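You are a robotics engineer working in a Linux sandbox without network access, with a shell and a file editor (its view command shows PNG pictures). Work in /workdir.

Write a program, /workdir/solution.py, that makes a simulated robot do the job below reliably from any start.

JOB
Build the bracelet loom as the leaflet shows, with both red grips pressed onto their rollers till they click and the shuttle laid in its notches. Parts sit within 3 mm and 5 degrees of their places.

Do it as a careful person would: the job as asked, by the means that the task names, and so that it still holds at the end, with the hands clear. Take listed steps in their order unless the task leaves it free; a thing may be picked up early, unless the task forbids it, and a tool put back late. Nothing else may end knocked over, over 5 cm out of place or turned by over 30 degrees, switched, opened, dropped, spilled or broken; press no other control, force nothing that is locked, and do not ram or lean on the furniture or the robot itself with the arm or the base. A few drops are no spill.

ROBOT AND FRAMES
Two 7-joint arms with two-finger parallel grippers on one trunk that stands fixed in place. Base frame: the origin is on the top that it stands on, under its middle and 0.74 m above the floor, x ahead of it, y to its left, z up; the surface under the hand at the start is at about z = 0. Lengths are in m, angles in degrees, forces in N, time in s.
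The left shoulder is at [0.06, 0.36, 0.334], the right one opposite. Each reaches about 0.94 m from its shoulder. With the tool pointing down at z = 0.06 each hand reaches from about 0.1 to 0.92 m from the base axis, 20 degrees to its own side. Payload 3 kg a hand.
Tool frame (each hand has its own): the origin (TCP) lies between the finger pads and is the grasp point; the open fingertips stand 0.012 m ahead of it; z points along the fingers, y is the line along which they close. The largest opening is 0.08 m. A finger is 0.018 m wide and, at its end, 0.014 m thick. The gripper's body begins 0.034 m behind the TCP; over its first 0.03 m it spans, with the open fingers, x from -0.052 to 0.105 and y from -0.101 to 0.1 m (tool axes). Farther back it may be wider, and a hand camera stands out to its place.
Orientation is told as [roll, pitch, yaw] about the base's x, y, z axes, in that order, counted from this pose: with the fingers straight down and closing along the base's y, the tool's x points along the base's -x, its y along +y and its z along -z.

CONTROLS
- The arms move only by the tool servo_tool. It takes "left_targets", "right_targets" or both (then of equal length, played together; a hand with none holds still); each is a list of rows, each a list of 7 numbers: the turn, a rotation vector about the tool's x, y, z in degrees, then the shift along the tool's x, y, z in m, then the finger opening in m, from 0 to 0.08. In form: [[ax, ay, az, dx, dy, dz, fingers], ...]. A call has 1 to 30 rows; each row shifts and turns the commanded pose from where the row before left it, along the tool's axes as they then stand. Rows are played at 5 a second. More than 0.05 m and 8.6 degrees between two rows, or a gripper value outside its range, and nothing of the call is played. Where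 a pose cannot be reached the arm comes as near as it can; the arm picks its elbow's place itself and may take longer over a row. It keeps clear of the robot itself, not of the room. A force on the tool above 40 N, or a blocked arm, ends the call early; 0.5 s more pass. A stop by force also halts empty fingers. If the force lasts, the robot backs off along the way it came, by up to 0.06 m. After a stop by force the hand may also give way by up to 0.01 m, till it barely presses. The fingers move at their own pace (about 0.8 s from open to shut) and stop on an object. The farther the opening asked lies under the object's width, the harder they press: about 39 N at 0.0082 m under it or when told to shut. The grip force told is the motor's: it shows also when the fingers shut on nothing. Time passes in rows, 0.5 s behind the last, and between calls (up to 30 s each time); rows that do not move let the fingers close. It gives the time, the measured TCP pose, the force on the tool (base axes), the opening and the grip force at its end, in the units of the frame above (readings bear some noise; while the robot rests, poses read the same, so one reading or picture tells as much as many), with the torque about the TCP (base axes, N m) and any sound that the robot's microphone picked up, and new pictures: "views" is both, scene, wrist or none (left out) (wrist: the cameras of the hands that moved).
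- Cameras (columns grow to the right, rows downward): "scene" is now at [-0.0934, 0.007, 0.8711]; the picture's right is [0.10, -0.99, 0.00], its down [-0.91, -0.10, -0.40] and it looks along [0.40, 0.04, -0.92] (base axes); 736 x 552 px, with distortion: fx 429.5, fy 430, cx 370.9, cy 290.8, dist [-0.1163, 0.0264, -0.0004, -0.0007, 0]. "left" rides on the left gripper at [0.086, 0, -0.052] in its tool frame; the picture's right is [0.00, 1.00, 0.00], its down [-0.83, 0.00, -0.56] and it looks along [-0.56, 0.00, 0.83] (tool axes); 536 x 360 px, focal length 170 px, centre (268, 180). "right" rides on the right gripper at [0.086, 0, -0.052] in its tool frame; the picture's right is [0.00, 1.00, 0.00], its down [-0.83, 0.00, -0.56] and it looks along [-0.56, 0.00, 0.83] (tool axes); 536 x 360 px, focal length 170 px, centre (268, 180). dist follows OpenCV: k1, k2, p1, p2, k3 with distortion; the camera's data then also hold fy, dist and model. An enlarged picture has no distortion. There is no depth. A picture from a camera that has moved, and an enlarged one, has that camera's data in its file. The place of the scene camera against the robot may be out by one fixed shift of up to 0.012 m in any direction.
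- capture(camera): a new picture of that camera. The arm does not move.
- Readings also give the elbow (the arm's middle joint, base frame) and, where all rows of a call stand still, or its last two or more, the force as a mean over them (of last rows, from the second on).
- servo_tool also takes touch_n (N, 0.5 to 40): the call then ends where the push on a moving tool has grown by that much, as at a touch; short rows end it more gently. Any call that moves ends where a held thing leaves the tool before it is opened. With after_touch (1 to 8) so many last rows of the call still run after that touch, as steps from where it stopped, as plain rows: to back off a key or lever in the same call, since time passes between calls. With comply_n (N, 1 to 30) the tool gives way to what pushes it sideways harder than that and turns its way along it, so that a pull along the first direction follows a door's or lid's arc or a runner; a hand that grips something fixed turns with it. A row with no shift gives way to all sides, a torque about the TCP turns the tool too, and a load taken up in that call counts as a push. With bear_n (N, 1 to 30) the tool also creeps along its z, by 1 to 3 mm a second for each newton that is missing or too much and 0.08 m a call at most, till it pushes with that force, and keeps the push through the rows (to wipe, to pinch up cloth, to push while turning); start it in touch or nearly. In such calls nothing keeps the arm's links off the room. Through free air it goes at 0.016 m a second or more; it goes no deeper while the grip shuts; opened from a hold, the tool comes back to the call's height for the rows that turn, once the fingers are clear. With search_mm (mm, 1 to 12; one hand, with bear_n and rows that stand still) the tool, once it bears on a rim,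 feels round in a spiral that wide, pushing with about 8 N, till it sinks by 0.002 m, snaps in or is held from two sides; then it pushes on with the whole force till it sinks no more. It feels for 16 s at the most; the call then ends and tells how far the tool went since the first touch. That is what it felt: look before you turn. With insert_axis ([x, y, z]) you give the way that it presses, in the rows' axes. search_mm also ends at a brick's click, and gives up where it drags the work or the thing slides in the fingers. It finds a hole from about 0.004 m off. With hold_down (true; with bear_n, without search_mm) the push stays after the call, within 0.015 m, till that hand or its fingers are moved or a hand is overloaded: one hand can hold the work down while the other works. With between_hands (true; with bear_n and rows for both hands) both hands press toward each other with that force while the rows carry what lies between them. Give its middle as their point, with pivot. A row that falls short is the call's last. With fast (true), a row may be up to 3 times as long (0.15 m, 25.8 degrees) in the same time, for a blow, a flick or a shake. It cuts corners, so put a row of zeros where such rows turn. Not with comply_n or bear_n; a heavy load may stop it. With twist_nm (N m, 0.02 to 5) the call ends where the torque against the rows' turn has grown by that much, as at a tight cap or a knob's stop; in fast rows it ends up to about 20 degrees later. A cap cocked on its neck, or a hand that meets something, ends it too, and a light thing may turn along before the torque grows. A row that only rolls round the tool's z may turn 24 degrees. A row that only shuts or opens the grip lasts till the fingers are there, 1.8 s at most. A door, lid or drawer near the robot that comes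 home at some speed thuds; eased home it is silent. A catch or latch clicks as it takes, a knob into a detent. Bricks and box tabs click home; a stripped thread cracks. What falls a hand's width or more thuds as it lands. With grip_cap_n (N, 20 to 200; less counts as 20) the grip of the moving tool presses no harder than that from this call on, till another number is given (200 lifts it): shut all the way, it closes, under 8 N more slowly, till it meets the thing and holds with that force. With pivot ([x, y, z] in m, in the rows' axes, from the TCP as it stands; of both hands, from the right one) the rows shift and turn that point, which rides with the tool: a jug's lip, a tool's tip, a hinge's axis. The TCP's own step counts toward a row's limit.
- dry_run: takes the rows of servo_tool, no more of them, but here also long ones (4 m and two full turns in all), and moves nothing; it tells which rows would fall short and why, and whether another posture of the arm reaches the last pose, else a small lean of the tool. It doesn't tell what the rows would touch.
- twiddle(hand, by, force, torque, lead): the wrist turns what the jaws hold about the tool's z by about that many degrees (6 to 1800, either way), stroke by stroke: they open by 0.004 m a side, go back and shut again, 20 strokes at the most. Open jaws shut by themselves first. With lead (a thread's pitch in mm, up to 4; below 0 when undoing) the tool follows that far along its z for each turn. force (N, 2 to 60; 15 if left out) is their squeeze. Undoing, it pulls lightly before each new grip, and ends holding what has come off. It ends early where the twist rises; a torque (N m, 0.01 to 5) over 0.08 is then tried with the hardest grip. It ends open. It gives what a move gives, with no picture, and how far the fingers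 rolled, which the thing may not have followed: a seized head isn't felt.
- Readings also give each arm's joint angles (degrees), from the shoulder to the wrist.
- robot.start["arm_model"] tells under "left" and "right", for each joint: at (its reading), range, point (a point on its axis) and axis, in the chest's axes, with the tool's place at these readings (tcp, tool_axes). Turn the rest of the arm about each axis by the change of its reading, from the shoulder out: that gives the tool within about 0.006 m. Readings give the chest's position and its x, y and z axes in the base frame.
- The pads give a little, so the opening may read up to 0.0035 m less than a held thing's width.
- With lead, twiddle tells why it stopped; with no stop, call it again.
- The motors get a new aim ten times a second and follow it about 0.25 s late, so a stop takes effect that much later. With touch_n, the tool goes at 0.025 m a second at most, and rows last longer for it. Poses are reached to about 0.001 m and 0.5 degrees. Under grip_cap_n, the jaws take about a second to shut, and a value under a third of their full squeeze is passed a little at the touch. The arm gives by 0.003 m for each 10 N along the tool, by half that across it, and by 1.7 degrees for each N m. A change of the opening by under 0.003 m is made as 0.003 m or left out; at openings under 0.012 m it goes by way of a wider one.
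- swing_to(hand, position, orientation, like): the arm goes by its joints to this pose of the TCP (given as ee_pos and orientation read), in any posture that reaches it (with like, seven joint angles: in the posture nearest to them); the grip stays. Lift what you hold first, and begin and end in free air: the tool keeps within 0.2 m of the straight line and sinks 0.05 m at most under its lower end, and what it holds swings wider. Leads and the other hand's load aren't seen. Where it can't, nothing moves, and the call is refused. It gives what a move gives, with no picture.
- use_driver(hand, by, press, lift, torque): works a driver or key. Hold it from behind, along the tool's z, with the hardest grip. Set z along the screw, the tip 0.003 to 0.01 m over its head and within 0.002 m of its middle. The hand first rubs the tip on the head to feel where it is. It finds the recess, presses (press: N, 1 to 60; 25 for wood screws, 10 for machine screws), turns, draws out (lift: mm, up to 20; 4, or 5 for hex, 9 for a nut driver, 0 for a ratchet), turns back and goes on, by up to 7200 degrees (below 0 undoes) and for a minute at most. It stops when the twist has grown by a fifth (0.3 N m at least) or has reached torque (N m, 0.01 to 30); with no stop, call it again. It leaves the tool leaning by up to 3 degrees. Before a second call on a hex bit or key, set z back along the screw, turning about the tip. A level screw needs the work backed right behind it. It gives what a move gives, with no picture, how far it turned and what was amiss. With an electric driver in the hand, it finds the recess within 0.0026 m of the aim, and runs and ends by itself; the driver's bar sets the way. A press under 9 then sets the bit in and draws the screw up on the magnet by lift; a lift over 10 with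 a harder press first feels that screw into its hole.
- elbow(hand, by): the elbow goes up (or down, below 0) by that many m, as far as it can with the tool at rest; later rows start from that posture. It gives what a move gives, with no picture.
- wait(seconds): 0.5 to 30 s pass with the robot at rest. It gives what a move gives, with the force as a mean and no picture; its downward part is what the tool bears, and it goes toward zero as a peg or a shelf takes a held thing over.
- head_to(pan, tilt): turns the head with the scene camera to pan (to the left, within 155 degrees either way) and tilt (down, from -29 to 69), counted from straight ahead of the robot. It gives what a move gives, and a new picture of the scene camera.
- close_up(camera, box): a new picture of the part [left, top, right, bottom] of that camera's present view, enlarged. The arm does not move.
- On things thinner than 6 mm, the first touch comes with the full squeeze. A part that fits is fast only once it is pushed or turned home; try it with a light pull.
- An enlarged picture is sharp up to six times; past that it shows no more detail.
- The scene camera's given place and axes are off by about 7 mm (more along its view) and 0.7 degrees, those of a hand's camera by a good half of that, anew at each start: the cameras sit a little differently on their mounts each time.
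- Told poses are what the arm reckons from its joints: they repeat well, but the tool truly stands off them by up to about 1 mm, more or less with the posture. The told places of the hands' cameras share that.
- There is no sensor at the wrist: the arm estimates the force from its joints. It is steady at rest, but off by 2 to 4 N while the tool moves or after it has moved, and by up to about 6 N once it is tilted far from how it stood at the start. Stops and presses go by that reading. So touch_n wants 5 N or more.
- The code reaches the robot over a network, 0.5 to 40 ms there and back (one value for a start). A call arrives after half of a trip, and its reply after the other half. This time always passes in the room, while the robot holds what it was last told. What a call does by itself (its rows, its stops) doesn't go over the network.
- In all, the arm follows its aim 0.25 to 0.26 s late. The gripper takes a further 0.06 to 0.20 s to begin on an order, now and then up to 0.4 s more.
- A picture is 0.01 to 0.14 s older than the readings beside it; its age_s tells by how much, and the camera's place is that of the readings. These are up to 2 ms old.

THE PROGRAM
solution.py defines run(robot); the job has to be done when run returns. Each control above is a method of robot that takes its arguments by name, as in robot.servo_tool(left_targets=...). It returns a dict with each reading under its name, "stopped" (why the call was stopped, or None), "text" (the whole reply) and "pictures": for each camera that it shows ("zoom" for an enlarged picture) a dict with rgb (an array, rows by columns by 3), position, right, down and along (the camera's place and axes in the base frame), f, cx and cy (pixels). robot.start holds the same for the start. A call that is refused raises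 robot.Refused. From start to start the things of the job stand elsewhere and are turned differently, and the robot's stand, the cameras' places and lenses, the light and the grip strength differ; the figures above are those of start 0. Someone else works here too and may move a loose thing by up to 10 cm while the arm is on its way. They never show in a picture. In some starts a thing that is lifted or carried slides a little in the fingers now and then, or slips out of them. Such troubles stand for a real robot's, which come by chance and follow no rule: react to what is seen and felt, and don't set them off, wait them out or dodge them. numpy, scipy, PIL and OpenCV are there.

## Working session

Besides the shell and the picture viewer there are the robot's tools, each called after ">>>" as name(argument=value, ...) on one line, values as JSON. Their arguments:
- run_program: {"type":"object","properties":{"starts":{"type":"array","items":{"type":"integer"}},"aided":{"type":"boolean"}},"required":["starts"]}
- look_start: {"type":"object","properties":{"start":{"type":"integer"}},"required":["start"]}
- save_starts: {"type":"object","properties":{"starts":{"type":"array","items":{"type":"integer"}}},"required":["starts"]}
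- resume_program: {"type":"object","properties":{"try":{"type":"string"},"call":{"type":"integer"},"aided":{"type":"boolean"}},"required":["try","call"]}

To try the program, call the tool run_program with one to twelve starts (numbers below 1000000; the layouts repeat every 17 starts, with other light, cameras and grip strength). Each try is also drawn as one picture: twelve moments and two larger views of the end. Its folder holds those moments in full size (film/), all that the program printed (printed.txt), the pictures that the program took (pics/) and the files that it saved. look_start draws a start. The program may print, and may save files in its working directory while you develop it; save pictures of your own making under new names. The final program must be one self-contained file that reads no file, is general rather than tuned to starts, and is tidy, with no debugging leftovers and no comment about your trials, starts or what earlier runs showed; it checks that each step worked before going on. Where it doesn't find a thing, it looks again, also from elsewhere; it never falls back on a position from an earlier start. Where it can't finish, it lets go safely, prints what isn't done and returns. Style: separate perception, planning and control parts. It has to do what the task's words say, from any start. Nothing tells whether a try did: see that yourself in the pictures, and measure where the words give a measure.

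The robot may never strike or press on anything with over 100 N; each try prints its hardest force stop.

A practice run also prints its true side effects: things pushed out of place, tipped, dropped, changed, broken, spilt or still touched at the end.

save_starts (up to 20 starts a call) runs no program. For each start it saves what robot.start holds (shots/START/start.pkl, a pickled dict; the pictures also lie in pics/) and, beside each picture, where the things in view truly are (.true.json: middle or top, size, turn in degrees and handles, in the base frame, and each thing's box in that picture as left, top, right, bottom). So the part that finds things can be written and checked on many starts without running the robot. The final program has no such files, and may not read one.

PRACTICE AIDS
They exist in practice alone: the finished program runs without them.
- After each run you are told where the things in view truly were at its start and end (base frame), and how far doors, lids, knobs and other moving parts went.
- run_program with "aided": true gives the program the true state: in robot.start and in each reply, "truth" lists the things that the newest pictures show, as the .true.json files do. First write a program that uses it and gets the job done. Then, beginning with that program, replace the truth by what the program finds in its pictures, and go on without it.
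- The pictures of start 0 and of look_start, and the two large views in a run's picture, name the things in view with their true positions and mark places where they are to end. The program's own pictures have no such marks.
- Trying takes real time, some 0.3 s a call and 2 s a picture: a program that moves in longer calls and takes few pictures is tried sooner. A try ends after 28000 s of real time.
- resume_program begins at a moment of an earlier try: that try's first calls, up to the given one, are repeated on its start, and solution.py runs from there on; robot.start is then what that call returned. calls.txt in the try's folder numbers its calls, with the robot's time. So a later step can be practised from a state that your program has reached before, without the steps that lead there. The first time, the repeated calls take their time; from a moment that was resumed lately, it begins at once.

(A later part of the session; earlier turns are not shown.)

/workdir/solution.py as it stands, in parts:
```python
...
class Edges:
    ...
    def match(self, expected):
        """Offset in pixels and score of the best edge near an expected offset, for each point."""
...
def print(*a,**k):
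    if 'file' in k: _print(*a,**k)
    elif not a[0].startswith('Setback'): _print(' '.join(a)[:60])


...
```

```bash
cd /workdir && cat dev/p0_geometry.py dev/p1_models.py dev/p1b_robot.py
```

```text
"""Builds the bracelet loom with two arms.

The file has six parts: geometry, the models of the kit and the robot, perception, planning,
control, and the job itself. Lengths are in metres, angles in degrees unless a name says
otherwise, and poses are 4 x 4 matrices.
"""
import contextlib
import functools
import itertools
import math
from dataclasses import dataclass, field, replace

import cv2
import numpy as np
from scipy.ndimage import gaussian_filter1d
from scipy.sparse.csgraph import dijkstra
from scipy.spatial import ConvexHull
from scipy.spatial.distance import cdist
from scipy.spatial.transform import Rotation

# ======================================================================================
# Geometry
# ======================================================================================

MM = 0.001
UP, LEVEL = np.array([0.0, 0.0, 1.0]), np.array([1.0, 1.0, 0.0])
IDENTITY = np.eye(4)
CROSS_PRODUCTS = [np.cross(np.eye(3), axis) for axis in np.eye(3)]


def shift(x=0.0, y=0.0, z=0.0):
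    pose = IDENTITY.copy()
    pose[:3, 3] = x, y, z
    return pose


def turn(axis, degrees):
    i, j = {"x": (1, 2), "y": (2, 0), "z": (0, 1)}[axis]
    cos, sin = math.cos(math.radians(degrees)), math.sin(math.radians(degrees))
    pose = IDENTITY.copy()
    pose[i, i], pose[i, j], pose[j, i], pose[j, j] = cos, -sin, sin, cos
    return pose


def about(axis, radians):
    """Rotation matrices round the axis with this index, one for each angle."""
    cross, angles = CROSS_PRODUCTS[axis], radians[:, None, None]
    return IDENTITY[:3, :3] + np.sin(angles) * cross + (1 - np.cos(angles)) * (cross @ cross)


def make_pose(rotation, position):
    pose = IDENTITY.copy()
    pose[:3, :3], pose[:3, 3] = rotation, position
    return pose


def inverse(pose):
    return make_pose(pose[:3, :3].T, -pose[:3, :3].T @ pose[:3, 3])


def apply(pose, points):
    return np.asarray(points) @ pose[:3, :3].T + pose[:3, 3]


def moved(pose, offset):
    """The pose shifted by an offset that is given in the outer frame."""
    return make_pose(pose[:3, :3], pose[:3, 3] + offset)


def from_twist(twist):
    return make_pose(Rotation.from_rotvec(twist[3:]).as_matrix(), twist[:3])


def to_twist(pose):
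    """Shift and rotation vector (radians) of a pose."""
    return np.r_[pose[:3, 3], Rotation.from_matrix(pose[:3, :3]).as_rotvec()]


def separation(a, b):
    """Distance and angle between two poses."""
    twist = to_twist(inverse(a) @ b)
    return np.linalg.norm(twist[:3]), np.degrees(np.linalg.norm(twist[3:]))


def between(a, b, share):
    return a @ from_twist(to_twist(inverse(a) @ b) * share)


def unit(vectors):
    return vectors / np.maximum(np.linalg.norm(vectors, axis=-1, keepdims=True), 1e-12)


def dot(a, b):
    return np.einsum("...i,...i", a, b)


def heading(vector):
    return np.degrees(np.arctan2(vector[1], vector[0]))


def box(xs, ys, zs):
    """Corners of a box whose spans are given in millimetres."""
    return np.array(list(itertools.product(xs, ys, zs))) * MM


def plate(outline, thickness):
    """Corners of a convex outline in x and z, extruded along y; in millimetres."""
    return np.array([(x, y, z) for x, z in outline for y in (-thickness / 2, thickness / 2)]) * MM


def lathe(rings, corners, phase=0.0):
    """Corners of a convex solid round the x axis from (x, radius) rings; in millimetres."""
    angles = (np.arange(corners) + phase) * 2 * np.pi / corners
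    return np.array([(x, r * np.cos(a), r * np.sin(a)) for x, r in rings for a in angles]) * MM


class Shape:
    """A solid made of convex pieces, each a pair of corners and colour name."""

    SPACING = 1.5 * MM

    def __init__(self, pieces, bevel=0.0):
        self.pieces = [corners for corners, _ in pieces]
        self.colours = [colour for _, colour in pieces]
        self.bevel = bevel
        self.corners = np.vstack(self.pieces)
        self.low, self.high = self.corners.min(axis=0), self.corners.max(axis=0)
        self.middle = (self.low + self.high) / 2
        self.radius = np.linalg.norm(self.corners, axis=1).max()
        self.planes = [self._planes_of(corners) for corners in self.pieces]
        self._all_planes = np.vstack(self.planes)
        self._first_planes = np.cumsum([0, *map(len, self.planes[:-1])])
        self._sample_edges()

    @staticmethod
    def _planes_of(corners):
        planes = ConvexHull(corners).equations
        return planes[np.unique(planes.round(5) + 0.0, axis=0, return_index=True)[1]]

    def _sample_edges(self):
        """Points along the outer edges, with the direction and the two face normals at each."""
        rows = []
        for index, (corners, planes) in enumerate(zip(self.pieces, self.planes)):
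            on_face = np.abs(corners @ planes[:, :3].T + planes[:, 3]) < 1e-7
            for i, j in itertools.combinations(range(len(planes)), 2):
                ends = corners[on_face[:, i] & on_face[:, j]]
                if len(ends) < 2:
                    continue
                along = unit(np.cross(planes[i, :3], planes[j, :3]))
                start, length = ends[np.argmin(ends @ along)], np.ptp(ends @ along)
                count = max(1, round(length / self.SPACING))
                for k in range(count):
                    point = start + along * length * (k + 0.5) / count
                    rows.append([*point, *along, *planes[i, :3], *planes[j, :3], index])
        rows = np.array(rows)
        point, along, first, second = (rows[:, k:k + 3] for k in (0, 3, 6, 9))
        outer = np.ones(len(rows), bool)
        for normal, onward in ((first, np.cross(along, first)), (second, np.cross(second, along))):
            outer &= self.distance(point + 0.2 * MM * onward - 0.005 * MM * normal) > 0
        self.edge_points, self.edge_directions = point[outer], along[outer]
        self.edge_normals = first[outer], second[outer]
        self.edge_colours = np.array(self.colours)[rows[outer, 12].astype(int)]
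        probes = np.vstack([self.corners, self.edge_points])
        self.probes = probes[np.unique((probes / (4 * MM)).round(), axis=0, return_index=True)[1]]

    def distance(self, points):
        """A lower bound of the distance from each point to the solid; negative inside."""
        heights = self._all_planes[:, :3] @ points.T + self._all_planes[:, 3:]
        return np.maximum.reduceat(heights, self._first_planes).min(axis=0)

    def nearest(self, points, limit):
        """The least distance of some points to the solid, or the limit if that is less."""
        near = (np.abs(points - self.middle) < self.high - self.middle + limit).T
        near = near[0] & near[1] & near[2]
        return min(limit, self.distance(points[near]).min()) if near.any() else limit

    def hides(self, eye, points):
        """Tells for each point whether the solid lies between it and the eye."""
        rays = points - eye
        hidden = np.zeros(len(points), bool)
        near = np.flatnonzero(np.linalg.norm(np.cross(unit(rays), eye), axis=1) < self.radius)
        for planes in self.planes if len(near) else ():
            slope = rays[near] @ planes[:, :3].T
            slope[np.abs(slope) < 1e-12] = 1e-12
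            crossing = -(planes[:, :3] @ eye + planes[:, 3] + 0.05 * MM) / slope
            enters = np.where(slope < 0, crossing, 0).max(axis=1).clip(min=0)
            leaves = np.where(slope > 0, crossing, 1).min(axis=1).clip(max=1)
            hidden[near] |= enters < leaves
        return hidden


# ======================================================================================
# Models: the kit, the loom that the leaflet shows, and the robot
# ======================================================================================

BASE_TOP = 22
SIDE_Y = 45
SIDE_TOP = 56
TENON_X, TENON_DEPTH = 80, 12
AXLE_RADIUS, AXLE_TIP, AXLE_TAIL = 5, 68, -53
# The cuts in a side's upper edge, in millimetres: middle, width and height of the floor.
ROLLER_CUTS = ((-105, 11, 30), (105, 11, 30))
COMB_CUTS = ((-65, 7, 44), (65, 7, 44))
HEDDLE_CUT = (-18, 9, 38)
SHUTTLE_CUT = (25, 25.5, 49)


def base_shape():
    inner, outer, half = SIDE_Y - 6.1, SIDE_Y + 6.1, 15.1
    heights = (9, BASE_TOP)
    pieces = [box((-140, 140), (-66, 66), (0, 9))]
    pieces += [box((-140, 140), ys, heights) for ys in ((-66, -outer), (-inner, inner), (outer, 66))]
    pieces += [box(xs, ys, heights) for ys in ((-outer, -inner), (inner, outer)) for xs in (
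        (-140, -TENON_X - half), (half - TENON_X, TENON_X - half), (TENON_X + half, 140))]
    shape = Shape([(piece, "brown") for piece in pieces])
    on_outside = (np.abs(shape.edge_points[:, :2]) > shape.high[:2] - MM).any(axis=1)
    shape.bevel = 2.3 * MM * on_outside
    return shape


def side_shape():
    cuts = sorted([*ROLLER_CUTS, *COMB_CUTS, HEDDLE_CUT, SHUTTLE_CUT])
    walls = [-130, *(x + sign * width / 2 for x, width, _ in cuts for sign in (-1, 1)), 130]
    pieces = [box((-130, 130), (-6, 6), (0, 30))]
    pieces += [box((x - width / 2, x + width / 2), (-6, 6), (30, floor))
               for x, width, floor in cuts if floor > 30]
    for left, right in zip(walls[::2], walls[1::2]):
        a, b = (4 if abs(wall) == 130 else 1.3 for wall in (left, right))
        pieces.append(plate([(left, 30), (right, 30), (left, SIDE_TOP - a), (left + a, SIDE_TOP),
                             (right - b, SIDE_TOP), (right, SIDE_TOP - b)], 12))
    for x in (-TENON_X, TENON_X):
        pieces.append(plate([(x + sign * half, z) for sign in (-1, 1)
                             for half, z in ((15, 0), (15, -9), (13.5, -TENON_DEPTH))], 12))
    return Shape([(piece, "wood") for piece in pieces], bevel=0.5 * MM)


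def roller_shape():
    drum = lathe([(-38, 12), (-36, 14), (36, 14), (38, 12)], 8, phase=0.5)
    long_end = lathe([(38, AXLE_RADIUS), (AXLE_TIP - 2, AXLE_RADIUS), (AXLE_TIP, 3.6)], 16)
    short_end = lathe([(AXLE_TAIL, AXLE_RADIUS), (-38, AXLE_RADIUS)], 16)
    return Shape([(drum, "wood"), (long_end, "steel"), (short_end, "steel")])


def grip_shape():
    """The bore opens toward +x; the origin lies in the middle of the ribbed ring."""
    core = lathe([(-14, 12), (-11, 15), (7, 15)], 24)
    rib = np.vstack([box((-7, 7), (-3.4, 3.4), (14.5,)), box((-7, 7), (-0.8, 0.8), (16.7,))])
    ribs = [apply(turn("x", angle), rib) for angle in range(0, 360, 30)]
    cap = lathe([(-14.1, 12), (-14, 12)], 24)
    # The bore's rim tells the two ends apart, so its edge counts threefold.
    bore_rims = [(lathe([(7, AXLE_RADIUS), (7.1, AXLE_RADIUS)], 16), "any")] * 3
    return Shape([(piece, "red") for piece in [core, cap, *ribs]] + bore_rims)


def comb_shape():
    pieces = [box((-62, 62), (-3, 3), (8, 28)), box((-35, 35), (-3, 3), (28, 32)),
              plate([(s * x, z) for s in (-1, 1) for x, z in ((38.4, 8), (38.4, 1.5), (37, 0))], 6)]
    hook = ((51.6, 8), (51.6, 3), (54.5, 0), (58.5, 0), (62, 3.5), (62, 8))
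    pieces += [plate([(sign * x, z) for x, z in hook], 6) for sign in (-1, 1)]
    return Shape([(piece, "teal") for piece in pieces], bevel=0.3 * MM)


def heddle_shape():
    pieces = [box((-37, 37), (-4, 4), (0, 72)), box((-60, -37), (-4, 4), (30, 52)),
              box((37, 60), (-4, 4), (30, 52))]
    return Shape([(piece, "white") for piece in pieces], bevel=0.5 * MM)


def shuttle_shape():
    prong = ((31, 0), (65, 0), (75, 7), (75, 12), (31, 12))
    pieces = [(np.array([(sx * x, sy * y, z) for x, y in prong for z in (-2.5, 2.5)]) * MM, "wood")
              for sx in (-1, 1) for sy in (-1, 1)]
    yarn = lathe([(-31, 12.5), (31, 12.5)], 16) * (1, 1, 8.6 / 12.5)
    return Shape(pieces + [(yarn, "pink")])


def leaflet_shape():
    """A propped-up board with a white margin; the origin is the middle of its foot."""
    margin = [box((-210, 210), (0, 2), zs) for zs in ((0, 8), (289, 297))]
    margin += [box(xs, (0, 2), (8, 289)) for xs in ((-210, -202), (202, 210))]
    pieces = [(piece, "white") for piece in margin] + [(box((-202, 202), (0, 2), (8, 289)), "any")]
    prop = np.vstack([box((-205, 205), (5, 135), (0,)), box((-205, 205), (135,), (255,))])
    return Shape([(apply(turn("x", -27), piece), colour) for piece, colour in pieces] + [(prop, "any")])


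@dataclass
class Pinch:
    """A way to hold a part: the tool's pose on it, the width there and how much it is disliked."""
    pose: np.ndarray
    width: float
    cost: float


def pinches(xs, zs, width, roll=0, y=0):
    """Pinches on a grid in millimetres; the first x and the first z are the best."""
    return [Pinch(shift(x * MM, y * MM, z * MM) @ turn("x", roll), width * MM,
                  abs(x) / 25 + min(2, abs(z - zs[0]) / 8)) for x in xs for z in zs]


def edge_pinches(xs, z, width, thickness):
    """Pinches from edge to edge, for a plate that lies on either face."""
    return [pinch for sign in (-1, 1)
            for pinch in pinches(xs, (z,), width, roll=90, y=sign * (15 - thickness / 2))]


@dataclass(eq=False)
class Kind:
    """A kind of part, with the turns that leave it alike, its ways to lie and to be held."""
    name: str
    shape: Shape
    colour: str
    twins: list
    lies: list
    pinches: list = field(default_factory=list)
    rest: Shape = None
    tilts: tuple = (0, 15, 30, 45, 60, 75)
    stand_backs: tuple = (0,)
    bearing_share: float = 0.0


def turns(axis, count):
    return [turn(axis, 360 * k / count) for k in range(count)]


def lying(height, axis="x", degrees=0):
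    return shift(z=height * MM) @ turn(axis, degrees)


LEAFLET = Kind("leaflet", leaflet_shape(), "white", turns("z", 1), [lying(0)])
BASE = Kind("base", base_shape(), "brown", turns("z", 2), [lying(0)])
SIDE = Kind("side", side_shape(), "wood", turns("z", 1),
            [lying(18), lying(6, "x", 90), lying(6, "x", -90)],
            pinches((0, -42, 49, -85, 85), (36, 46, 16), 12)
            + edge_pinches((0, -42, 49, -119, 119), 28, 56, 12),
            rest=Shape([(box((-107, 107), (-23, 23), (-18, -12)), "steel"),
                        (box((-107, 107), (-13, 13), (-12, 10)), "steel")]))
ROLLER = Kind("roller", roller_shape(), "wood", turns("x", 8), [lying(13)],
              pinches((0, -14, 14, -27, 27), (2.5,), 26))
GRIP = Kind("grip", grip_shape(), "red", turns("x", 12),
            [lying(16.4), lying(7, "y", 90), lying(14, "y", -90)],
            pinches((-10, -7, -3, 3), (0,), 33), tilts=(0, 15, 35, 45, 55, 75), stand_backs=(0, 6))
COMB = Kind("comb", comb_shape(), "teal", turns("z", 2), [lying(6), lying(3, "x", 90)],
            pinches((0, -24, 24), (28, 33, 38.3, 4), 6) + pinches((-52, 52), (20,), 6)
            + edge_pinches((0, -24, 24), 16, 32, 6) + edge_pinches((-55, 55), 14, 28, 6),
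            rest=Shape([(box((-35, 35), (-25, 25), (-6, 0)), "steel"),
                        (box((-35, 35), (-9, 9), (0, 12)), "steel")]))
HEDDLE = Kind("heddle", heddle_shape(), "white", turns("z", 2), [lying(6), lying(4, "x", 90)],
              pinches((0, -24, 24), (66, 6), 8) + pinches((-50, 50), (41,), 8)
              + edge_pinches((-50, 50), 41, 22, 8), rest=COMB.rest)
SHUTTLE = Kind("shuttle", shuttle_shape(), "pink",
               [a @ b for a in turns("z", 2) for b in turns("x", 2)], [lying(8.6)],
               pinches((0, -20, 20, -45, 45, -62, 62), (7, 10), 25), bearing_share=0.65)
KIT = ((SHUTTLE, 1), (SIDE, 2), (ROLLER, 2), (GRIP, 2), (COMB, 2), (HEDDLE, 1))
UNSURVEYED = Shape([(box((0, 700), (-800, 800), (0, 80)), "any")])


@dataclass(eq=False)
class Seat:
    """A part's place in the loom's frame, and the stroke over which it slides in."""
    name: str
    kind: Kind
    pose: np.ndarray
    depth: float
    direction: tuple = (0, 0, -1)

    def way_in(self, loom):
        return loom[:3, :3] @ self.direction

    def entry(self, loom):
        """The level shift from the seat to where the part is brought down."""
        return tuple(-(self.depth + 0.012) * self.way_in(loom) * LEVEL)


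def across(cut, height):
    """A pose across the loom, over a cut's floor; x points to the loom's front, which is -y."""
    x, _, floor = cut
    return shift(x * MM, 0, (BASE_TOP + floor + height) * MM) @ turn("z", -90)


ENDS = ("left", "right")
GRIP_ON_ROLLER = shift(x=60.5 * MM) @ turn("z", 180)
SEATS = [
    *(Seat(f"{name} side", SIDE, shift(0, y * MM, BASE_TOP * MM), TENON_DEPTH * MM)
      for name, y in (("back", SIDE_Y), ("front", -SIDE_Y))),
    *(Seat(f"{end} roller", ROLLER, across(cut, AXLE_RADIUS), 34 * MM)
      for end, cut in zip(ENDS, ROLLER_CUTS)),
    *(Seat(f"{end} grip", GRIP, across(cut, AXLE_RADIUS) @ GRIP_ON_ROLLER, 15 * MM, (0, 1, 0))
      for end, cut in zip(ENDS, ROLLER_CUTS)),
    *(Seat(f"{end} comb", COMB, across(cut, -8), 20 * MM) for end, cut in zip(ENDS, COMB_CUTS)),
    Seat("heddle", HEDDLE, across(HEDDLE_CUT, -30), 48 * MM),
    Seat("shuttle", SHUTTLE, across(SHUTTLE_CUT, 2.5), 7 * MM)]


def seats_of(kind):
    return [seat for seat in SEATS if seat.kind is kind]


def seats_before(seat):
    return SEATS[:SEATS.index(seat)]


HANDS = ("left", "right")
OTHER = {"left": "right", "right": "left"}
FINGERS_DOWN = turn("y", 180)
WIDEST = 0.08
SHOULDERS = {"left": np.array([0.06, 0.36, 0.334]), "right": np.array([0.06, -0.36, 0.334])}
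JOINT_SIGNS = {"left": np.array([-1, 1, -1, 1, -1, 1, -1]), "right": np.ones(7)}
JOINT_LOW = np.array([-164, -99, -164, 6, -164, -10, -209])
JOINT_HIGH = np.array([164, 99, 164, 174, 164, 179, 119])
UPPER_ARM = np.array([0.0825, 0, 0.316])
FOREARM = np.array([-0.0825, 0, 0.384])
WRIST = np.array([-0.088, 0, 0.207])
LINKS = [shift(*link) for link in ((), (), (), UPPER_ARM, FOREARM, (), WRIST)]
HAND_CAMERA = shift(0.086, 0, -0.052) @ turn("y", -34.3) @ turn("z", 90)

FINGER = Shape([(piece, "any") for piece in (
    box((-9, 9), (0, 14), (-8, 12)),
    np.vstack([box((-9, 9), (7, 15), (-8,)), box((-10.5, 10.5), (13, 26), (-24,))]),
    box((-10.5, 10.5), (12, 26), (-38, -24)))])
PALM = Shape([(piece, "any") for piece in (
    np.vstack([box((-17, 17), (-96, 96), (-36,)), box((-22, 22), (-103, 103), (-44, -85)),
               box((-32, 32), (-30, 30), (-55, -100))]),
    box((-52, -28), (-18, 18), (-82, -46)))])
CAMERA_BODY = Shape([(apply(HAND_CAMERA, box((-15, 15), (-11, 12), (-25, 0))), "any"),
                     (plate([(30, -100), (30, -88), (90, -62), (90, -76)], 12), "any")])
TRUNK = Shape([(box((-100, 20), (-55, 55), (0, 70)), "any"),
               (box((-120, 65), (-30, 30), (70, 125)), "any"),
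               (box((-100, 10), (-25, 25), (125, 900)), "any")])
WALL = Shape([(box((700, 900), (-900, 900), (0, 1000)), "any")])
# Balls that fill the arm's links: the joint that carries one, its place there and its radius.
ARM_BALLS = (
    (-1, (-0.04, 0, -0.28), 0.12), (-1, (0, 0, -0.2), 0.08), (-1, (0, 0, -0.14), 0.07),
    (-1, (0, 0, -0.07), 0.08), (1, (0, 0.065, 0), 0.07), (1, (0, -0.065, 0), 0.07),
    (1, (0, 0, 0.08), 0.08), (1, (0, 0, 0.16), 0.065), (2, (0.02, 0, 0.24), 0.07),
    (3, (0, 0.05, 0), 0.065), (3, (0, -0.05, 0), 0.065), (3, (-0.07, 0, 0.08), 0.065),
    (4, (0, 0, -0.22), 0.06), (4, (0, 0, -0.14), 0.065), (4, (0, 0, -0.07), 0.065),
    (4, (0, 0.06, 0), 0.06), (4, (0, -0.06, 0), 0.06), (5, (0, 0, 0), 0.055),
    (5, (-0.088, 0, -0.04), 0.055), (5, (-0.088, 0, 0.02), 0.05), (5, (-0.088, 0, 0.07), 0.05),
    (6, (0, 0.065, -0.115), 0.035), (6, (0, -0.065, -0.115), 0.035))
BALL_JOINTS, BALL_PLACES, BALL_RADII = map(np.array, zip(*ARM_BALLS))
# The controller gives the other arm a wider berth than its size calls for.
OTHER_RADII = BALL_RADII + 6 * MM
STAND_BALLS, ELBOW_BALLS, WRIST_BALLS = slice(0, 8), slice(8, None), slice(15, None)


def joint_frames(hand, joints):
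    """The frame behind each joint; the last one is the tool's."""
    frames, pose = [], shift(*SHOULDERS[hand])
    for link, axis, angle in zip(LINKS, "zyzyzyz", JOINT_SIGNS[hand] * joints):
        pose = pose @ link @ turn(axis, angle)
        frames.append(pose)
    return frames


def tool_at(hand, joints):
    return joint_frames(hand, joints)[-1]


def arm_balls(hand, joints):
    carriers = np.array(joint_frames(hand, joints) + [shift(*SHOULDERS[hand])])[BALL_JOINTS]
    return dot(carriers[:, :3, :3], BALL_PLACES[:, None]) + carriers[:, :3, 3]


def finger_solids(tool, opening):
    return [(FINGER, side @ shift(y=opening / 2)) for side in (tool, tool * (-1, -1, 1, 1))]


def postures(hand, tool):
    """Joint angles that put the tool at a pose, for each value of the last joint on a grid."""
    signs = JOINT_SIGNS[hand]
    q7 = np.radians(np.tile(np.arange(JOINT_LOW[6], JOINT_HIGH[6], 2.0), 2)) * signs[6]
    wrist_axes = tool[:3, :3] @ about(2, -q7)
    shoulder = (SHOULDERS[hand] - tool[:3, 3]) @ wrist_axes + WRIST
    upper, fore = np.linalg.norm(UPPER_ARM), np.linalg.norm(FOREARM)
    bend = (dot(shoulder, shoulder) - upper ** 2 - fore ** 2) / (2 * upper * fore)
    q4 = np.arccos(bend.clip(-1, 1)) + np.arcsin(UPPER_ARM[0] / upper) - np.arcsin(FOREARM[0] / fore)
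    from_forearm = -about(1, -q4) @ UPPER_ARM - FOREARM
    sin5 = -shoulder[:, 1] / from_forearm[:, 0]
    q5 = np.arcsin(sin5.clip(-1, 1))
    q5[len(q5) // 2:] = np.pi - q5[len(q5) // 2:]
    q6 = (np.arctan2(from_forearm[:, 0] * np.cos(q5), from_forearm[:, 2])
          - np.arctan2(shoulder[:, 0], shoulder[:, 2]))
    axes = wrist_axes @ about(1, -q6) @ about(2, -q5) @ about(1, -q4)
    found = []
    for side in (1, -1):
        q1 = np.arctan2(side * axes[:, 1, 2], side * axes[:, 0, 2])
        q2 = side * np.arccos(axes[:, 2, 2].clip(-1, 1))
        q3 = np.arctan2(side * axes[:, 2, 1], -side * axes[:, 2, 0])
        joints = np.degrees(np.stack([q1, q2, q3, q4, q5, q6, q7], axis=1)) * signs
        joints = (joints - JOINT_LOW) % 360 + JOINT_LOW
        found.append(joints[(abs(bend) < 1) & (abs(sin5) < 1) & (joints < JOINT_HIGH).all(axis=1)])
    return np.vstack(found)


@dataclass
class RobotState:
    """Joint angles, tool pose and finger opening of each hand."""
    joints: dict
    tools: dict
    openings: dict
```

```bash
cd /workdir && cat dev/p2b_world.py; cat brief.sh ctx.sh sheet.sh dev/offline.py dev/sub.py
```

```text
class Part(Body):
    """A part of the kit: loose on the table, held in a hand, or seated in the loom."""

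    def __init__(self, kind, local, parent=None):
        super().__init__(kind.shape, local, parent)
        self.kind, self.seat, self.clicked = kind, None, False
        self.last_agreement = 0.8
        self.play = ON_AXLE if kind in (ROLLER, GRIP) else IN_SEAT
        self.slip = ROLLED_IN_HAND if kind is SHUTTLE else SLID_IN_HAND

    def awaits_click(self):
        return self.kind is GRIP and not self.clicked

    def rests(self):
        """The rest that the part is in: a plate can only stand on its edge if one holds it."""
        stands = self.kind.rest and np.allclose(self.local[2], self.kind.lies[0][2], atol=3 * MM)
        return [Body(self.kind.rest, self.local, self.parent)] if stands else []


def levelled(pose):
    return shift(*pose[:2, 3]) @ turn("z", heading(pose[:3, 0]))


def half_turned(shape, pose):
    """The pose turned end for end about the upright through the shape's middle."""
    middle = shift(*apply(pose, shape.middle))
    return middle @ turn("z", 180) @ inverse(middle) @ pose


def nearest_twin(kind, pose, other):
    """Of the poses in which a part looks as it does at pose, the one that is nearest to other."""
    return min((pose @ twin for twin in kind.twins), key=lambda twin: separation(twin, other)[1])


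def mismatch(kind, pose, other):
    return separation(nearest_twin(kind, pose, other), other)


def displacement(shape, a, b):
    """How far any corner of a shape moves from one pose to another."""
    return np.linalg.norm(apply(a - b, shape.corners), axis=1).max()


def nearest_lie(kind, pose):
    """Of the poses in which a part lies right on the table, the one that is nearest to a pose."""
    lies = [lie @ twin for lie in kind.lies for twin in kind.twins]
    flats = [levelled(pose @ inverse(lie)) @ lie for lie in lies]
    return min(flats, key=lambda flat: displacement(kind.shape, flat, pose))


def distinct(kind, poses, count):
    """The first few poses that differ clearly from all before them."""
    chosen = []
    for pose in poses:
        if len(chosen) < count and all(mismatch(kind, pose, other)[1] > 25 for other in chosen):
            chosen.append(pose)
    return chosen


def touches(part, bodies, margin=3 * MM):
    return gap([(part.shape, part.pose())], [(body.shape, body.pose()) for body in bodies]) < margin


def sits_in(seat, pose):
    """True if a part at a pose in the loom's frame is in a seat; a grip need only be on its axle."""
    miss = to_twist(inverse(seat.pose) @ nearest_twin(seat.kind, pose, seat.pose))
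    angle = np.degrees(np.linalg.norm(miss[4 if seat.kind in (ROLLER, GRIP) else 3:]))
    if seat.kind is GRIP:
        return abs(miss[0]) < seat.depth and np.linalg.norm(miss[1:3]) < 5 * MM and angle < 25
    return np.linalg.norm(miss[:3]) < 2.7 * MM and angle < 4.5


class World:
    """What is known about the things on the table, and where a hand has got stuck."""

    def __init__(self):
        self.base = None
        self.parts, self.rests, self.furniture, self.snags = [], [], [], []
        self.holds = {hand: Correction(hand) for hand in HANDS}
        self.widths = {}

    def bodies(self, *without):
        everything = [self.base, *self.parts, *self.rests, *self.furniture]
        return [body for body in everything if body and body not in without]

    def solids(self, *without):
        """Shapes and poses of the bodies that are not in a hand."""
        return [(body.shape, body.pose()) for body in self.bodies(*map(self.held, HANDS), *without)]

    def loose(self, kind=None):
        return [part for part in self.parts if part.parent is None and kind in (None, part.kind)]

    def uppermost(self, parts):
        """Those of some loose parts that no other one leans on; one that lies askew leans on what it touches."""
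        askew = [part for part in parts if not np.allclose(part.local, nearest_lie(part.kind, part.local), atol=MM)]
        return [part for part in parts if part in askew or not touches(part, askew)]

    def fallen_on_loom(self):
        return [part for part in self.loose() if touches(part, [self.base, *self.seated()], 2 * MM)]

    def seated(self, kind=None):
        return [part for part in self.parts if part.seat and kind in (None, part.kind)]

    def held(self, hand):
        return next((part for part in self.parts if part.parent is self.holds[hand]), None)

    def missing(self):
        return [kind for kind, count in KIT
                for _ in range(count - sum(part.kind is kind for part in self.parts))]

    def open_seats(self):
        return [seat for seat in SEATS if all(part.seat is not seat for part in self.parts)]

    def due_seats(self):
        seats = self.open_seats()
        return [seat for seat in seats if seat.kind is seats[0].kind]

    def in_hand(self, hand):
        """The pose of the held part in the tool's frame."""
        return self.holds[hand].local @ self.held(hand).local

    def grasp(self, hand):
        return Pinch(inverse(self.in_hand(hand)), self.widths[hand], 0)

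    def add(self, kind, pose):
        part = Part(kind, pose)
        self.parts.append(part)
        self.rests += part.rests()
        self.lay(part, pose)

    def forget(self, part):
        self.parts.remove(part)

    def grab(self, hand, part, in_hand, width):
        self.holds[hand].local, self.widths[hand] = IDENTITY, width
        part.parent, part.local, part.seat = self.holds[hand], in_hand, None

    def lay(self, part, pose):
        """Notes where a part has come to rest, which may be one of the open seats."""
        part.parent, part.local, part.seat = None, pose, None
        local = inverse(self.base.local) @ pose
        for seat in self.open_seats():
            if seat.kind is part.kind and sits_in(seat, local):
                short = min(0, (inverse(seat.pose) @ local)[0, 3]) if part.awaits_click() else 0
                part.parent, part.local, part.seat = self.base, seat.pose @ shift(x=short), seat
        part.clicked &= part.seat is not None

    def fit_loom(self, views, reaches=FINE, without=None):
        """Fits the loom as the first view has it, and the other views to that; returns the agreement."""
        bodies = [self.base, *(part for part in self.seated() if part is not without)]
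        self.base.local = levelled(self.base.local)
        spreads = {self.base: ON_TABLE} | {view.play: CAMERA_PLAY for view in views[1:]}
        fit(views, bodies, spreads, self.bodies(), reaches)
        return agreement(views, bodies, self.bodies())

    def _track(self, views, part, frame, steady, astray):
        """Fits a part as if it had stayed put and, unless that does well, as if it had moved.

        Returns the agreement, and whether a move explains the pictures clearly better.
        """
        start, trials = frame.expected(), []
        for spread, reaches in ((steady, FINE), (astray, FINE), (astray, COARSE + FINE)):
            frame.local = start
            fit(views, [part], {frame: spread}, self.bodies(), reaches)
            trials.append((agreement(views, [part], self.bodies()), spread is astray, frame.local))
            if trials[-1][0] > 0.85:
                break
        log("track", part.kind.name, *[(round(float(t[0]), 2), tw(inverse(start) @ t[2])) for t in trials])
        score, has_moved, frame.local = max(trials, key=lambda trial: trial[0] - trial[1] * (0.36 - 0.3 * trial[0]))
        return score, has_moved

    def fit_held(self, views, hand):
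        """Fits how a part sits in a hand, where it may have slid; returns the agreement."""
        part = self.held(hand)
        score, has_slid = self._track(views, part, self.holds[hand], FIRM_IN_HAND, part.slip)
        if has_slid:
            log("SLID")
            self.grab(hand, part, self.in_hand(hand), self.widths[hand])
        return score

    def fit_seated(self, views, part):
        """The agreement and the fitted pose of a part that should be in its seat."""
        self.fit_loom(views, without=part)
        seated = part.local
        score, _ = self._track(views, part, part, part.play, FREE)
        pose, part.local = part.pose(), seated
        return score, pose

    def looks_disturbed(self, view, part):
        """True if the scene camera bears a seated part out much less than it did last time."""
        seated, before = part.local, part.last_agreement
        fit([view], [part], {part: part.play}, self.bodies(), FINE[1:])
        part.last_agreement = agreement([view], [part], self.bodies())
        part.local = seated
        return part.last_agreement < before - 0.2

    def try_lying(self, view, kind, pose, others):
        """How well a part that lies about at a pose fits a view, and its fitted pose."""
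        footing, eye = Frame(shift(*pose[:2, 3])), view.pose()[:3, 3]
        part = Part(kind, inverse(footing.local) @ pose, footing)
        others = others + part.rests()
        depth_error = 6 * np.linalg.norm(pose[:3, 3] - eye) ** 2
        fit([view], [part], {footing: (10, 10, 0.3 + depth_error, 0.05, 0.05, 5)}, others)
        sight = part.pose()[:3, 3] - eye
        place = levelled(moved(footing.local, -sight * footing.local[2, 3] / sight[2]))
        return agreement([view], [part], others), place @ part.local

    def identify(self, view, kind, place, slack, others):
        """Score and pose of the best fit of a part that lies on the table near a place."""
        search, scale = ColourSearch(view, kind, others), view.scale(place)
        hits = [search.best_turn(view.project(place), int(slack * scale) + 2, lie) for lie in kind.lies]
        poses = [pose for score, pose in hits if score > max(hit[0] for hit in hits) - 0.2]
        poses += [search.slide(half_turned(kind.shape, pose), int(0.02 * scale))[1] for pose in poses
                  if mismatch(kind, pose, half_turned(kind.shape, pose))[1] > 1]
        return best_of(self.try_lying(view, kind, pose, others) for pose in poses)

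    def locate(self, views, kind, place):
        """Score and pose of the best fit of a part that lies anyhow near a place."""
        search, middle = StraySearch(views, kind.shape, place, self.bodies()), shift(*kind.shape.middle)

        def trial(pose, spread=FREE):
            footing, others = Frame(shift(*(pose @ middle)[:3, 3])), self.bodies() + Part(kind, pose).rests()
            part = Part(kind, inverse(footing.local) @ pose, footing)
            fit(views[:4], [part], {footing: spread}, others, COARSE[2:] + FINE)
            return agreement(views[:4], [part], others) * search.scores(part.pose()[None])[0], part.pose()

        guesses = distinct(kind, search.candidates(), 6)
        _, usual = self.identify(views[0], kind, (guesses[0] @ middle)[:3, 3], 0.03, self.bodies(*self.rests))
        score, best = best_of(map(trial, [usual, *guesses]))
        for angles in ((180,), (-14, 14), (180,), (-7, 7)):
            variants = [best @ middle @ turn(axis, angle) @ inverse(middle) for axis in "xyz" for angle in angles]
            score, best = best_of([(score, best), *map(trial, variants)])
        flat_score, flat = best_of(trial(pose, RIGHT_ON_TABLE) for pose in (usual, nearest_lie(kind, best)))
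        change = displacement(kind.shape, nearest_twin(kind, flat, best), best)
        log("locate", kind.name, f"free {score:.2f} flat {flat_score:.2f} {change:.4f}")
        if flat_score > score - 0.05 - 0.2 * ramp(change, 6 * MM, 3 * MM):
            return max(score, flat_score), nearest_lie(kind, flat)
        return score, best
#!/bin/bash
# brief.sh runs...: one paragraph per run
for R in "$@"; do echo "## $R $(grep -oE '^  #[0-9]+ t[0-9]+' $R/log.txt | tail -1) $(grep CHECKPOINT $R/log.txt | tail -1)"; grep -E "^(=====|SETBACK|SLID|gone|EXAMINE|searched|HUNTED|TESTDROP|deliver.*(None|stage))|left the tool" $R/log.txt | grep -vE "SETBACK (test drop|.*left the tool)" | sed -E 's/===== //; s/.*(#[0-9]+) .*left the tool.*/DROP\1/; s/ lean 0//; s/ +/ /g; s/(searched [-0-9.]+).*/\1/; s/^(HUNTED [^[]*)\[[^]]*\] \[[^]]*\] (TRUEMISS )?/\1/; s/^(TESTDROP).*/\1/; s/SETBACK the/!/; s/SETBACK/!/; s/deliver [a-z]+ [a-z]+ \(([0-9.]+), .lean., None.*/handover \1/; s/deliver [a-z]+ [a-z]+ \(([0-9.]+).*stage.*/stage/; s/deliver .* None/letgo/; s/left/L/g; s/right/R/g' | cut -c1-${W:-80} | uniq -c | sed -E 's/^ +1 //; s/^ +([0-9]+) /\1x /' | tr '\n' ';'; echo; done
#!/bin/bash
# ctx.sh run pattern before after [nth]
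X=${X-"|^  #[0-9]+ t.* g [-0-9.]+ (dq[0-9]+)? *$"}
grep -vE "^found|^squeeze|INSPECT.*scene|^awk|^track (side|roller|comb|heddle)|^scene loom|scene$|^CHECK$X" runs/$1/log.txt | sed -E 's/np.float64//g; s/array//g; s/ +/ /g; s/\[ /[/g; s/, / /g; s/ \]/]/g' > /tmp/ctx.txt
n=$(grep -nE "$2" /tmp/ctx.txt | sed -n "${5:-1}p" | cut -d: -f1); sed -n "$((n-$3)),$((n+$4))p" /tmp/ctx.txt | cut -c1-${W:-200}
#!/bin/bash
# sheet.sh cols files...
python /workdir/mont.py /tmp/a.png "$@"; python -c "
from PIL import Image; i=Image.open('/tmp/a.png'); w=min(i.width,${PX:-1600}); i.resize((w,int(w*i.height/i.width)),Image.LANCZOS).save('/tmp/a.png')"
exec(open('/workdir/dev/common.py').read())
def log(*a): print(*a)
def show(*a): pass
_N=[0,0]
_s=open('/workdir/dev/zdebug.py').read(); exec(_s[_s.index('def restore'):_s.index('#END')] if '#END' in _s else _s[_s.index('def restore'):])
class Fake:
    def __init__(s): s.start=pickle.load(open('/workdir/shots/0/start.pkl','rb'))
def builder(ck,**joints):
    b=Builder(Fake()); restore(b,pickle.load(open(ck,'rb')))
    for h in HANDS: setq(b,h,joints.get(h,PARKED))
    return b
def setq(b,h,q):
    T=joint_frames(h,q)[-1]; r=b.rig.reading
    r[h+'_joint angles']=list(q); r[h+'_ee_pos']=T[:3,3]; r[h+'_orientation']=Rotation.from_matrix((T@FINGERS_DOWN)[:3,:3]).as_euler('xyz',degrees=True)
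def sub(p,*pairs):
    import glob
    p,=glob.glob('/workdir/dev/'+p+'*.py'); s=open(p).read()
    for a,b in zip(pairs[::2],pairs[1::2]):
        assert s.count(a)==1,(p,a,s.count(a))
        s=s.replace(a,b)
    open(p,'w').write(s)
def block(p,start,end,new):
    import glob
    p,=glob.glob('/workdir/dev/'+p+'*.py'); s=open(p).read()
    assert s.count(start)==1,(start,s.count(start))
    i=s.index(start); j=s.index(end,i+1) if end else len(s)
    open(p,'w').write(s[:i]+new+s[j:])
```

```bash
cd /workdir && cat > final.py <<'EOF'
import glob,re,ast
src=''.join(open(p).read() for p in sorted(glob.glob('/workdir/dev/p[0-9]*.py')))
out=[l for l in src.split('\n') if not re.match(r'\s*(if views: )?(log|show|checkpoint)\(',l)]
s='\n'.join(out); ast.parse(s); open('/workdir/solution.py','w').write(s)
print(len(out),'lines; >110:',sum(len(l)>110 for l in out),'>100:',sum(len(l)>100 for l in out))
EOF
python final.py; grep -nE "log\(|show\(|checkpoint|true_miss|tw\(" solution.py; W=120 ./brief.sh runs/037_start38 runs/037_start43; cat dev/zmix.py dev/zdrop.py
```

```text
2826 lines; >110: 21 >100: 110
507:# A colour is a stroke in the plane of log(red/green) and log(blue/green), counted from the
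543:    logs = np.log(rgb.astype(np.float32) + 4)
## runs/037_start38   #376 t615 CHECKPOINT 410 cpu 275
clear grip L True;stage;back side L 0.3;front side L 1.0 lean 15;2x slide;L roller R 2.5;TESTDROP;HUNTED roller 2 0.77 [ 0.6 -0.4 -0. ] z0.013 tilt90;L roller R 1.7 lean 15;TESTDROP;HUNTED roller 4 0.73 [-0.8 -0.9 -0.4] z0.019 tilt90;L roller R 3.9 lean 15;clear comb L False;letgo;!re is no room to put the comb down;TESTDROP;HUNTED comb 4 0.79 [-0.2 -0.1 -0.1] z0.027 tilt11;clear comb R False;letgo;!re is no room to put the comb down;letgo;!re is no room to put the comb down;letgo;!re is no room to put the comb down;letgo;!re is no room to put the comb down;letgo;!re is no room to put the comb down;letgo;!re is no room to put the comb down;letgo;!re is no room to put the comb down;letgo;!re is no room to put the comb down;letgo;!re is no room to put the comb down;letgo;!re is no room to put the comb down;
## runs/037_start43   #652 t1002 CHECKPOINT 678 cpu 1721
clear shuttle R True;stage;TESTDROP;HUNTED shuttle 4 0.82 [0.3 0.1 0.4] z0.009 tilt180;front side R 0.6;back side R 3.1 lean 15;slide;R roller R 2.3;L roller L 3.2 lean 15;TESTDROP;HUNTED roller 4 0.81 [-0.1 -0.9 -0. ] z0.013 tilt90;clear comb L False;letgo;TESTDROP;HUNTED comb 4 0.78 [-0.2 0.2 -0. ] z0.003 tilt90;L roller L 2.6;! R hand was stopped: out of reach;TESTDROP;HUNTED roller 4 0.8 [ 0.2 -0.7 1.2] z0.018 tilt100;clear comb R False;letgo;HUNTED comb 2 0.8 [-0.2 -0.4 0.6] z0.016 tilt0;L roller L 4.4 lean 10;L grip R 6.1 lean 45;TESTDROP;HUNTED grip 2 0.78 [ 0. -0.1 0.5] z0.011 tilt0;L grip R 7.3 lean 55;TESTDROP;HUNTED grip 0 0.8 [-0.4 0.2 0.5] z0.011 tilt0;R grip L 10.3 lean 35;stage;R grip L 0.4;squeeze R grip 1.3;L grip R 10.3 lean 55;! R hand touched something on its way in;L grip R 13.2 lean 55;! R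 hand touched something on its way in;L grip R 16.2 lean 55;! R hand touched something on its way in;9x ! part that is due cannot be got at;


def run(robot):
    c=[t['centre'][:2] for t in robot.start['truth'] if t['name']=='loom base'][0]
    near=lambda *ps: any(np.linalg.norm(np.subtract(c,p))<.008 for p in ps)
    exec("\n\n_open0=World.open_seats\nWorld.open_seats=lambda self:[s for s in _open0(self) if s.kind in (SIDE,SHUTTLE)]\nBuilder.best_site=lambda self,start: Site(start,start,0)\nBuilder.awkward_part=lambda self: None\n_C=dict(tries=0,rolled=0); PATIENCE=22\n_fit0=Builder.fit_next\ndef _fit(self,seats,parts):\n    p=next(iter(parts),None)\n    if p and p.kind is SHUTTLE and abs(p.local[2,2])>.95 and _C['tries']<7 and _C['rolled']<3:\n        k=_C['tries']-_C['rolled']; _C['tries']+=1\n        off,stroke=[(.016,.004),(-.016,-.004),(.015,.005),(.017,.003)][k%4]; L=levelled(p.local); best=None\n        for h,room in self.arms.rooms(p).items():\n            for yaw in (90,-90):\n                T=L@shift(0,off+stroke,.031)@turn('z',yaw)@FINGERS_DOWN; s=room.station(T,None,tuple(-stroke*L[:3,1]))\n                best=cheapest([best,s and Drag(h,s,stroke*L[:3,1],s.cost)])\n        if best: log('===== tip',off,stroke); return self.hands.drag(p,best)\n    _fit0(self,seats,parts)\nBuilder.fit_next=_fit\n_add0=World.add\ndef _add(self,kind,pose):\n    if kind is SHUTTLE and abs(pose[2,2])<.85:\n        _C['rolled']+=1\n        if _C['rolled']==3: pose=nearest_lie(kind,pose); log('===== as if flat'); Lookout.confirm=_once\n    _add0(self,kind,pose)\nWorld.add=_add\n_conf0=Lookout.confirm; _K=[0]\ndef _once(self,part,hand):\n    _K[0]+=1\n    if _K[0]==2: Lookout.confirm=_conf0\n" if near((.346,-.077),(.255,-.031)) else "\n_open0=World.open_seats\nWorld.open_seats=lambda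 self:[s for s in _open0(self) if s.kind in (SIDE,ROLLER,GRIP)]\n_M=set(); _ins0=Hands.insert\ndef _ins(self,hand,seat,station):\n    w=self.world; n=len(w.seated())\n    if n in (1,3) and n not in _M:\n        _M.add(n); known=w.base.local; o=OTHER[hand]; things=w.solids(w.base,*w.seated())+[(TRUNK,IDENTITY)]\n        rooms=self.arms.rooms(w.base,*w.seated()); side=w.seated(SIDE)[0]; holds=[h for h in all_holds(rooms,SIDE,side.pose()) if h.hand==o]\n        R=np.random.default_rng(n)\n        for k in range(200):\n            end=moved(known@turn('z',R.uniform(-15,15)),(.08-k*.0003)*turn('z',R.uniform(0,360))[:3,0])\n            r=not in_the_way(things,known,end) and plan_carry(rooms,SIDE,holds,end@side.local)\n            if r:\n                log('===== secret',tw(inverse(known)@end).round()); self.slide_loom(side,r,end); self.arms.park(); w.base.local=known; break\n    _ins0(self,hand,seat,station)\nHands.insert=_ins\n" if near((.233,.06),(.369,.035)) else "\n\n# ---- dev only: lets go of parts on purpose, to practise the recovery ----\n_MAX={}; _RNG=[]; _DROPPED={}; _DUE=[None]\n_P={'side':.5,'roller':.4,'grip':.25,'comb':.5,'heddle':.6,'shuttle':.6}\ndef _drop(hands,hand):\n    rig=hands.rig; log('TESTDROP',hands.world.held(hand).kind.name,rig.tool(hand)[:3,3])\n    rig.fingers(hand,min(.08,rig.opening(hand)+.006)); rig.fingers(hand,0); raise Snag('test drop')\n_take0=Hands.take\ndef _take(self,part,hold):\n    _take0(self,part,hold)\n    if not _RNG: _RNG.append(np.random.default_rng(int(abs(self.world.base.local[0,3])*1e9)))\n    r=_RNG[0]; _DUE[0]=None\n    if _DROPPED.get(part.kind.name,0)<_MAX.get(part.kind.name,1) and r.random()<_P[part.kind.name]:\n        _DROPPED[part.kind.name]=_DROPPED.get(part.kind.name,0)+1; u=r.random(); h=hold.hand\n        if u<.45:\n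            self.rig.play(h,moved(self.rig.aims[h],r.normal(0,.005,3)*LEVEL)@turn('x',r.normal(0,4))@turn('y',r.normal(0,4))); _drop(self,h)\n        _DUE[0]=(h,1.0 if u>.8 else r.uniform(.2,1))\nHands.take=_take\n_swing0=Rig.swing\ndef _swing(self,hand,joints):\n    if _DUE[0] and _DUE[0][0]==hand and _B[0].world.held(hand):\n        s=_DUE[0][1]; _DUE[0]=None; _swing0(self,hand,self.joints(hand)*(1-s)+s*joints); _drop(_B[0].hands,hand)\n    _swing0(self,hand,joints)\nRig.swing=_swing\nPATIENCE=8\n\n_P.update(side=0,roller=.7,grip=.6); _MAX.update(roller=2,grip=2); PATIENCE=12\n_open0=World.open_seats\nWorld.open_seats=lambda self:[s for s in _open0(self) if s.kind in (SIDE,ROLLER,GRIP)]\n",globals())
    Builder(robot).build()


# ---- dev only: lets go of parts on purpose, to practise the recovery ----
_MAX={}; _RNG=[]; _DROPPED={}; _DUE=[None]
_P={'side':.5,'roller':.4,'grip':.25,'comb':.5,'heddle':.6,'shuttle':.6}
def _drop(hands,hand):
    rig=hands.rig; log('TESTDROP',hands.world.held(hand).kind.name,rig.tool(hand)[:3,3])
    rig.fingers(hand,min(.08,rig.opening(hand)+.006)); rig.fingers(hand,0); raise Snag('test drop')
_take0=Hands.take
def _take(self,part,hold):
    _take0(self,part,hold)
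    if not _RNG: _RNG.append(np.random.default_rng(int(abs(self.world.base.local[0,3])*1e9)))
    r=_RNG[0]; _DUE[0]=None
    if _DROPPED.get(part.kind.name,0)<_MAX.get(part.kind.name,1) and r.random()<_P[part.kind.name]:
        _DROPPED[part.kind.name]=_DROPPED.get(part.kind.name,0)+1; u=r.random(); h=hold.hand
        if u<.45:
            self.rig.play(h,moved(self.rig.aims[h],r.normal(0,.005,3)*LEVEL)@turn('x',r.normal(0,4))@turn('y',r.normal(0,4))); _drop(self,h)
        _DUE[0]=(h,1.0 if u>.8 else r.uniform(.2,1))
Hands.take=_take
_swing0=Rig.swing
def _swing(self,hand,joints):
    if _DUE[0] and _DUE[0][0]==hand and _B[0].world.held(hand):
        s=_DUE[0][1]; _DUE[0]=None; _swing0(self,hand,self.joints(hand)*(1-s)+s*joints); _drop(_B[0].hands,hand)
    _swing0(self,hand,joints)
Rig.swing=_swing
PATIENCE=8
```

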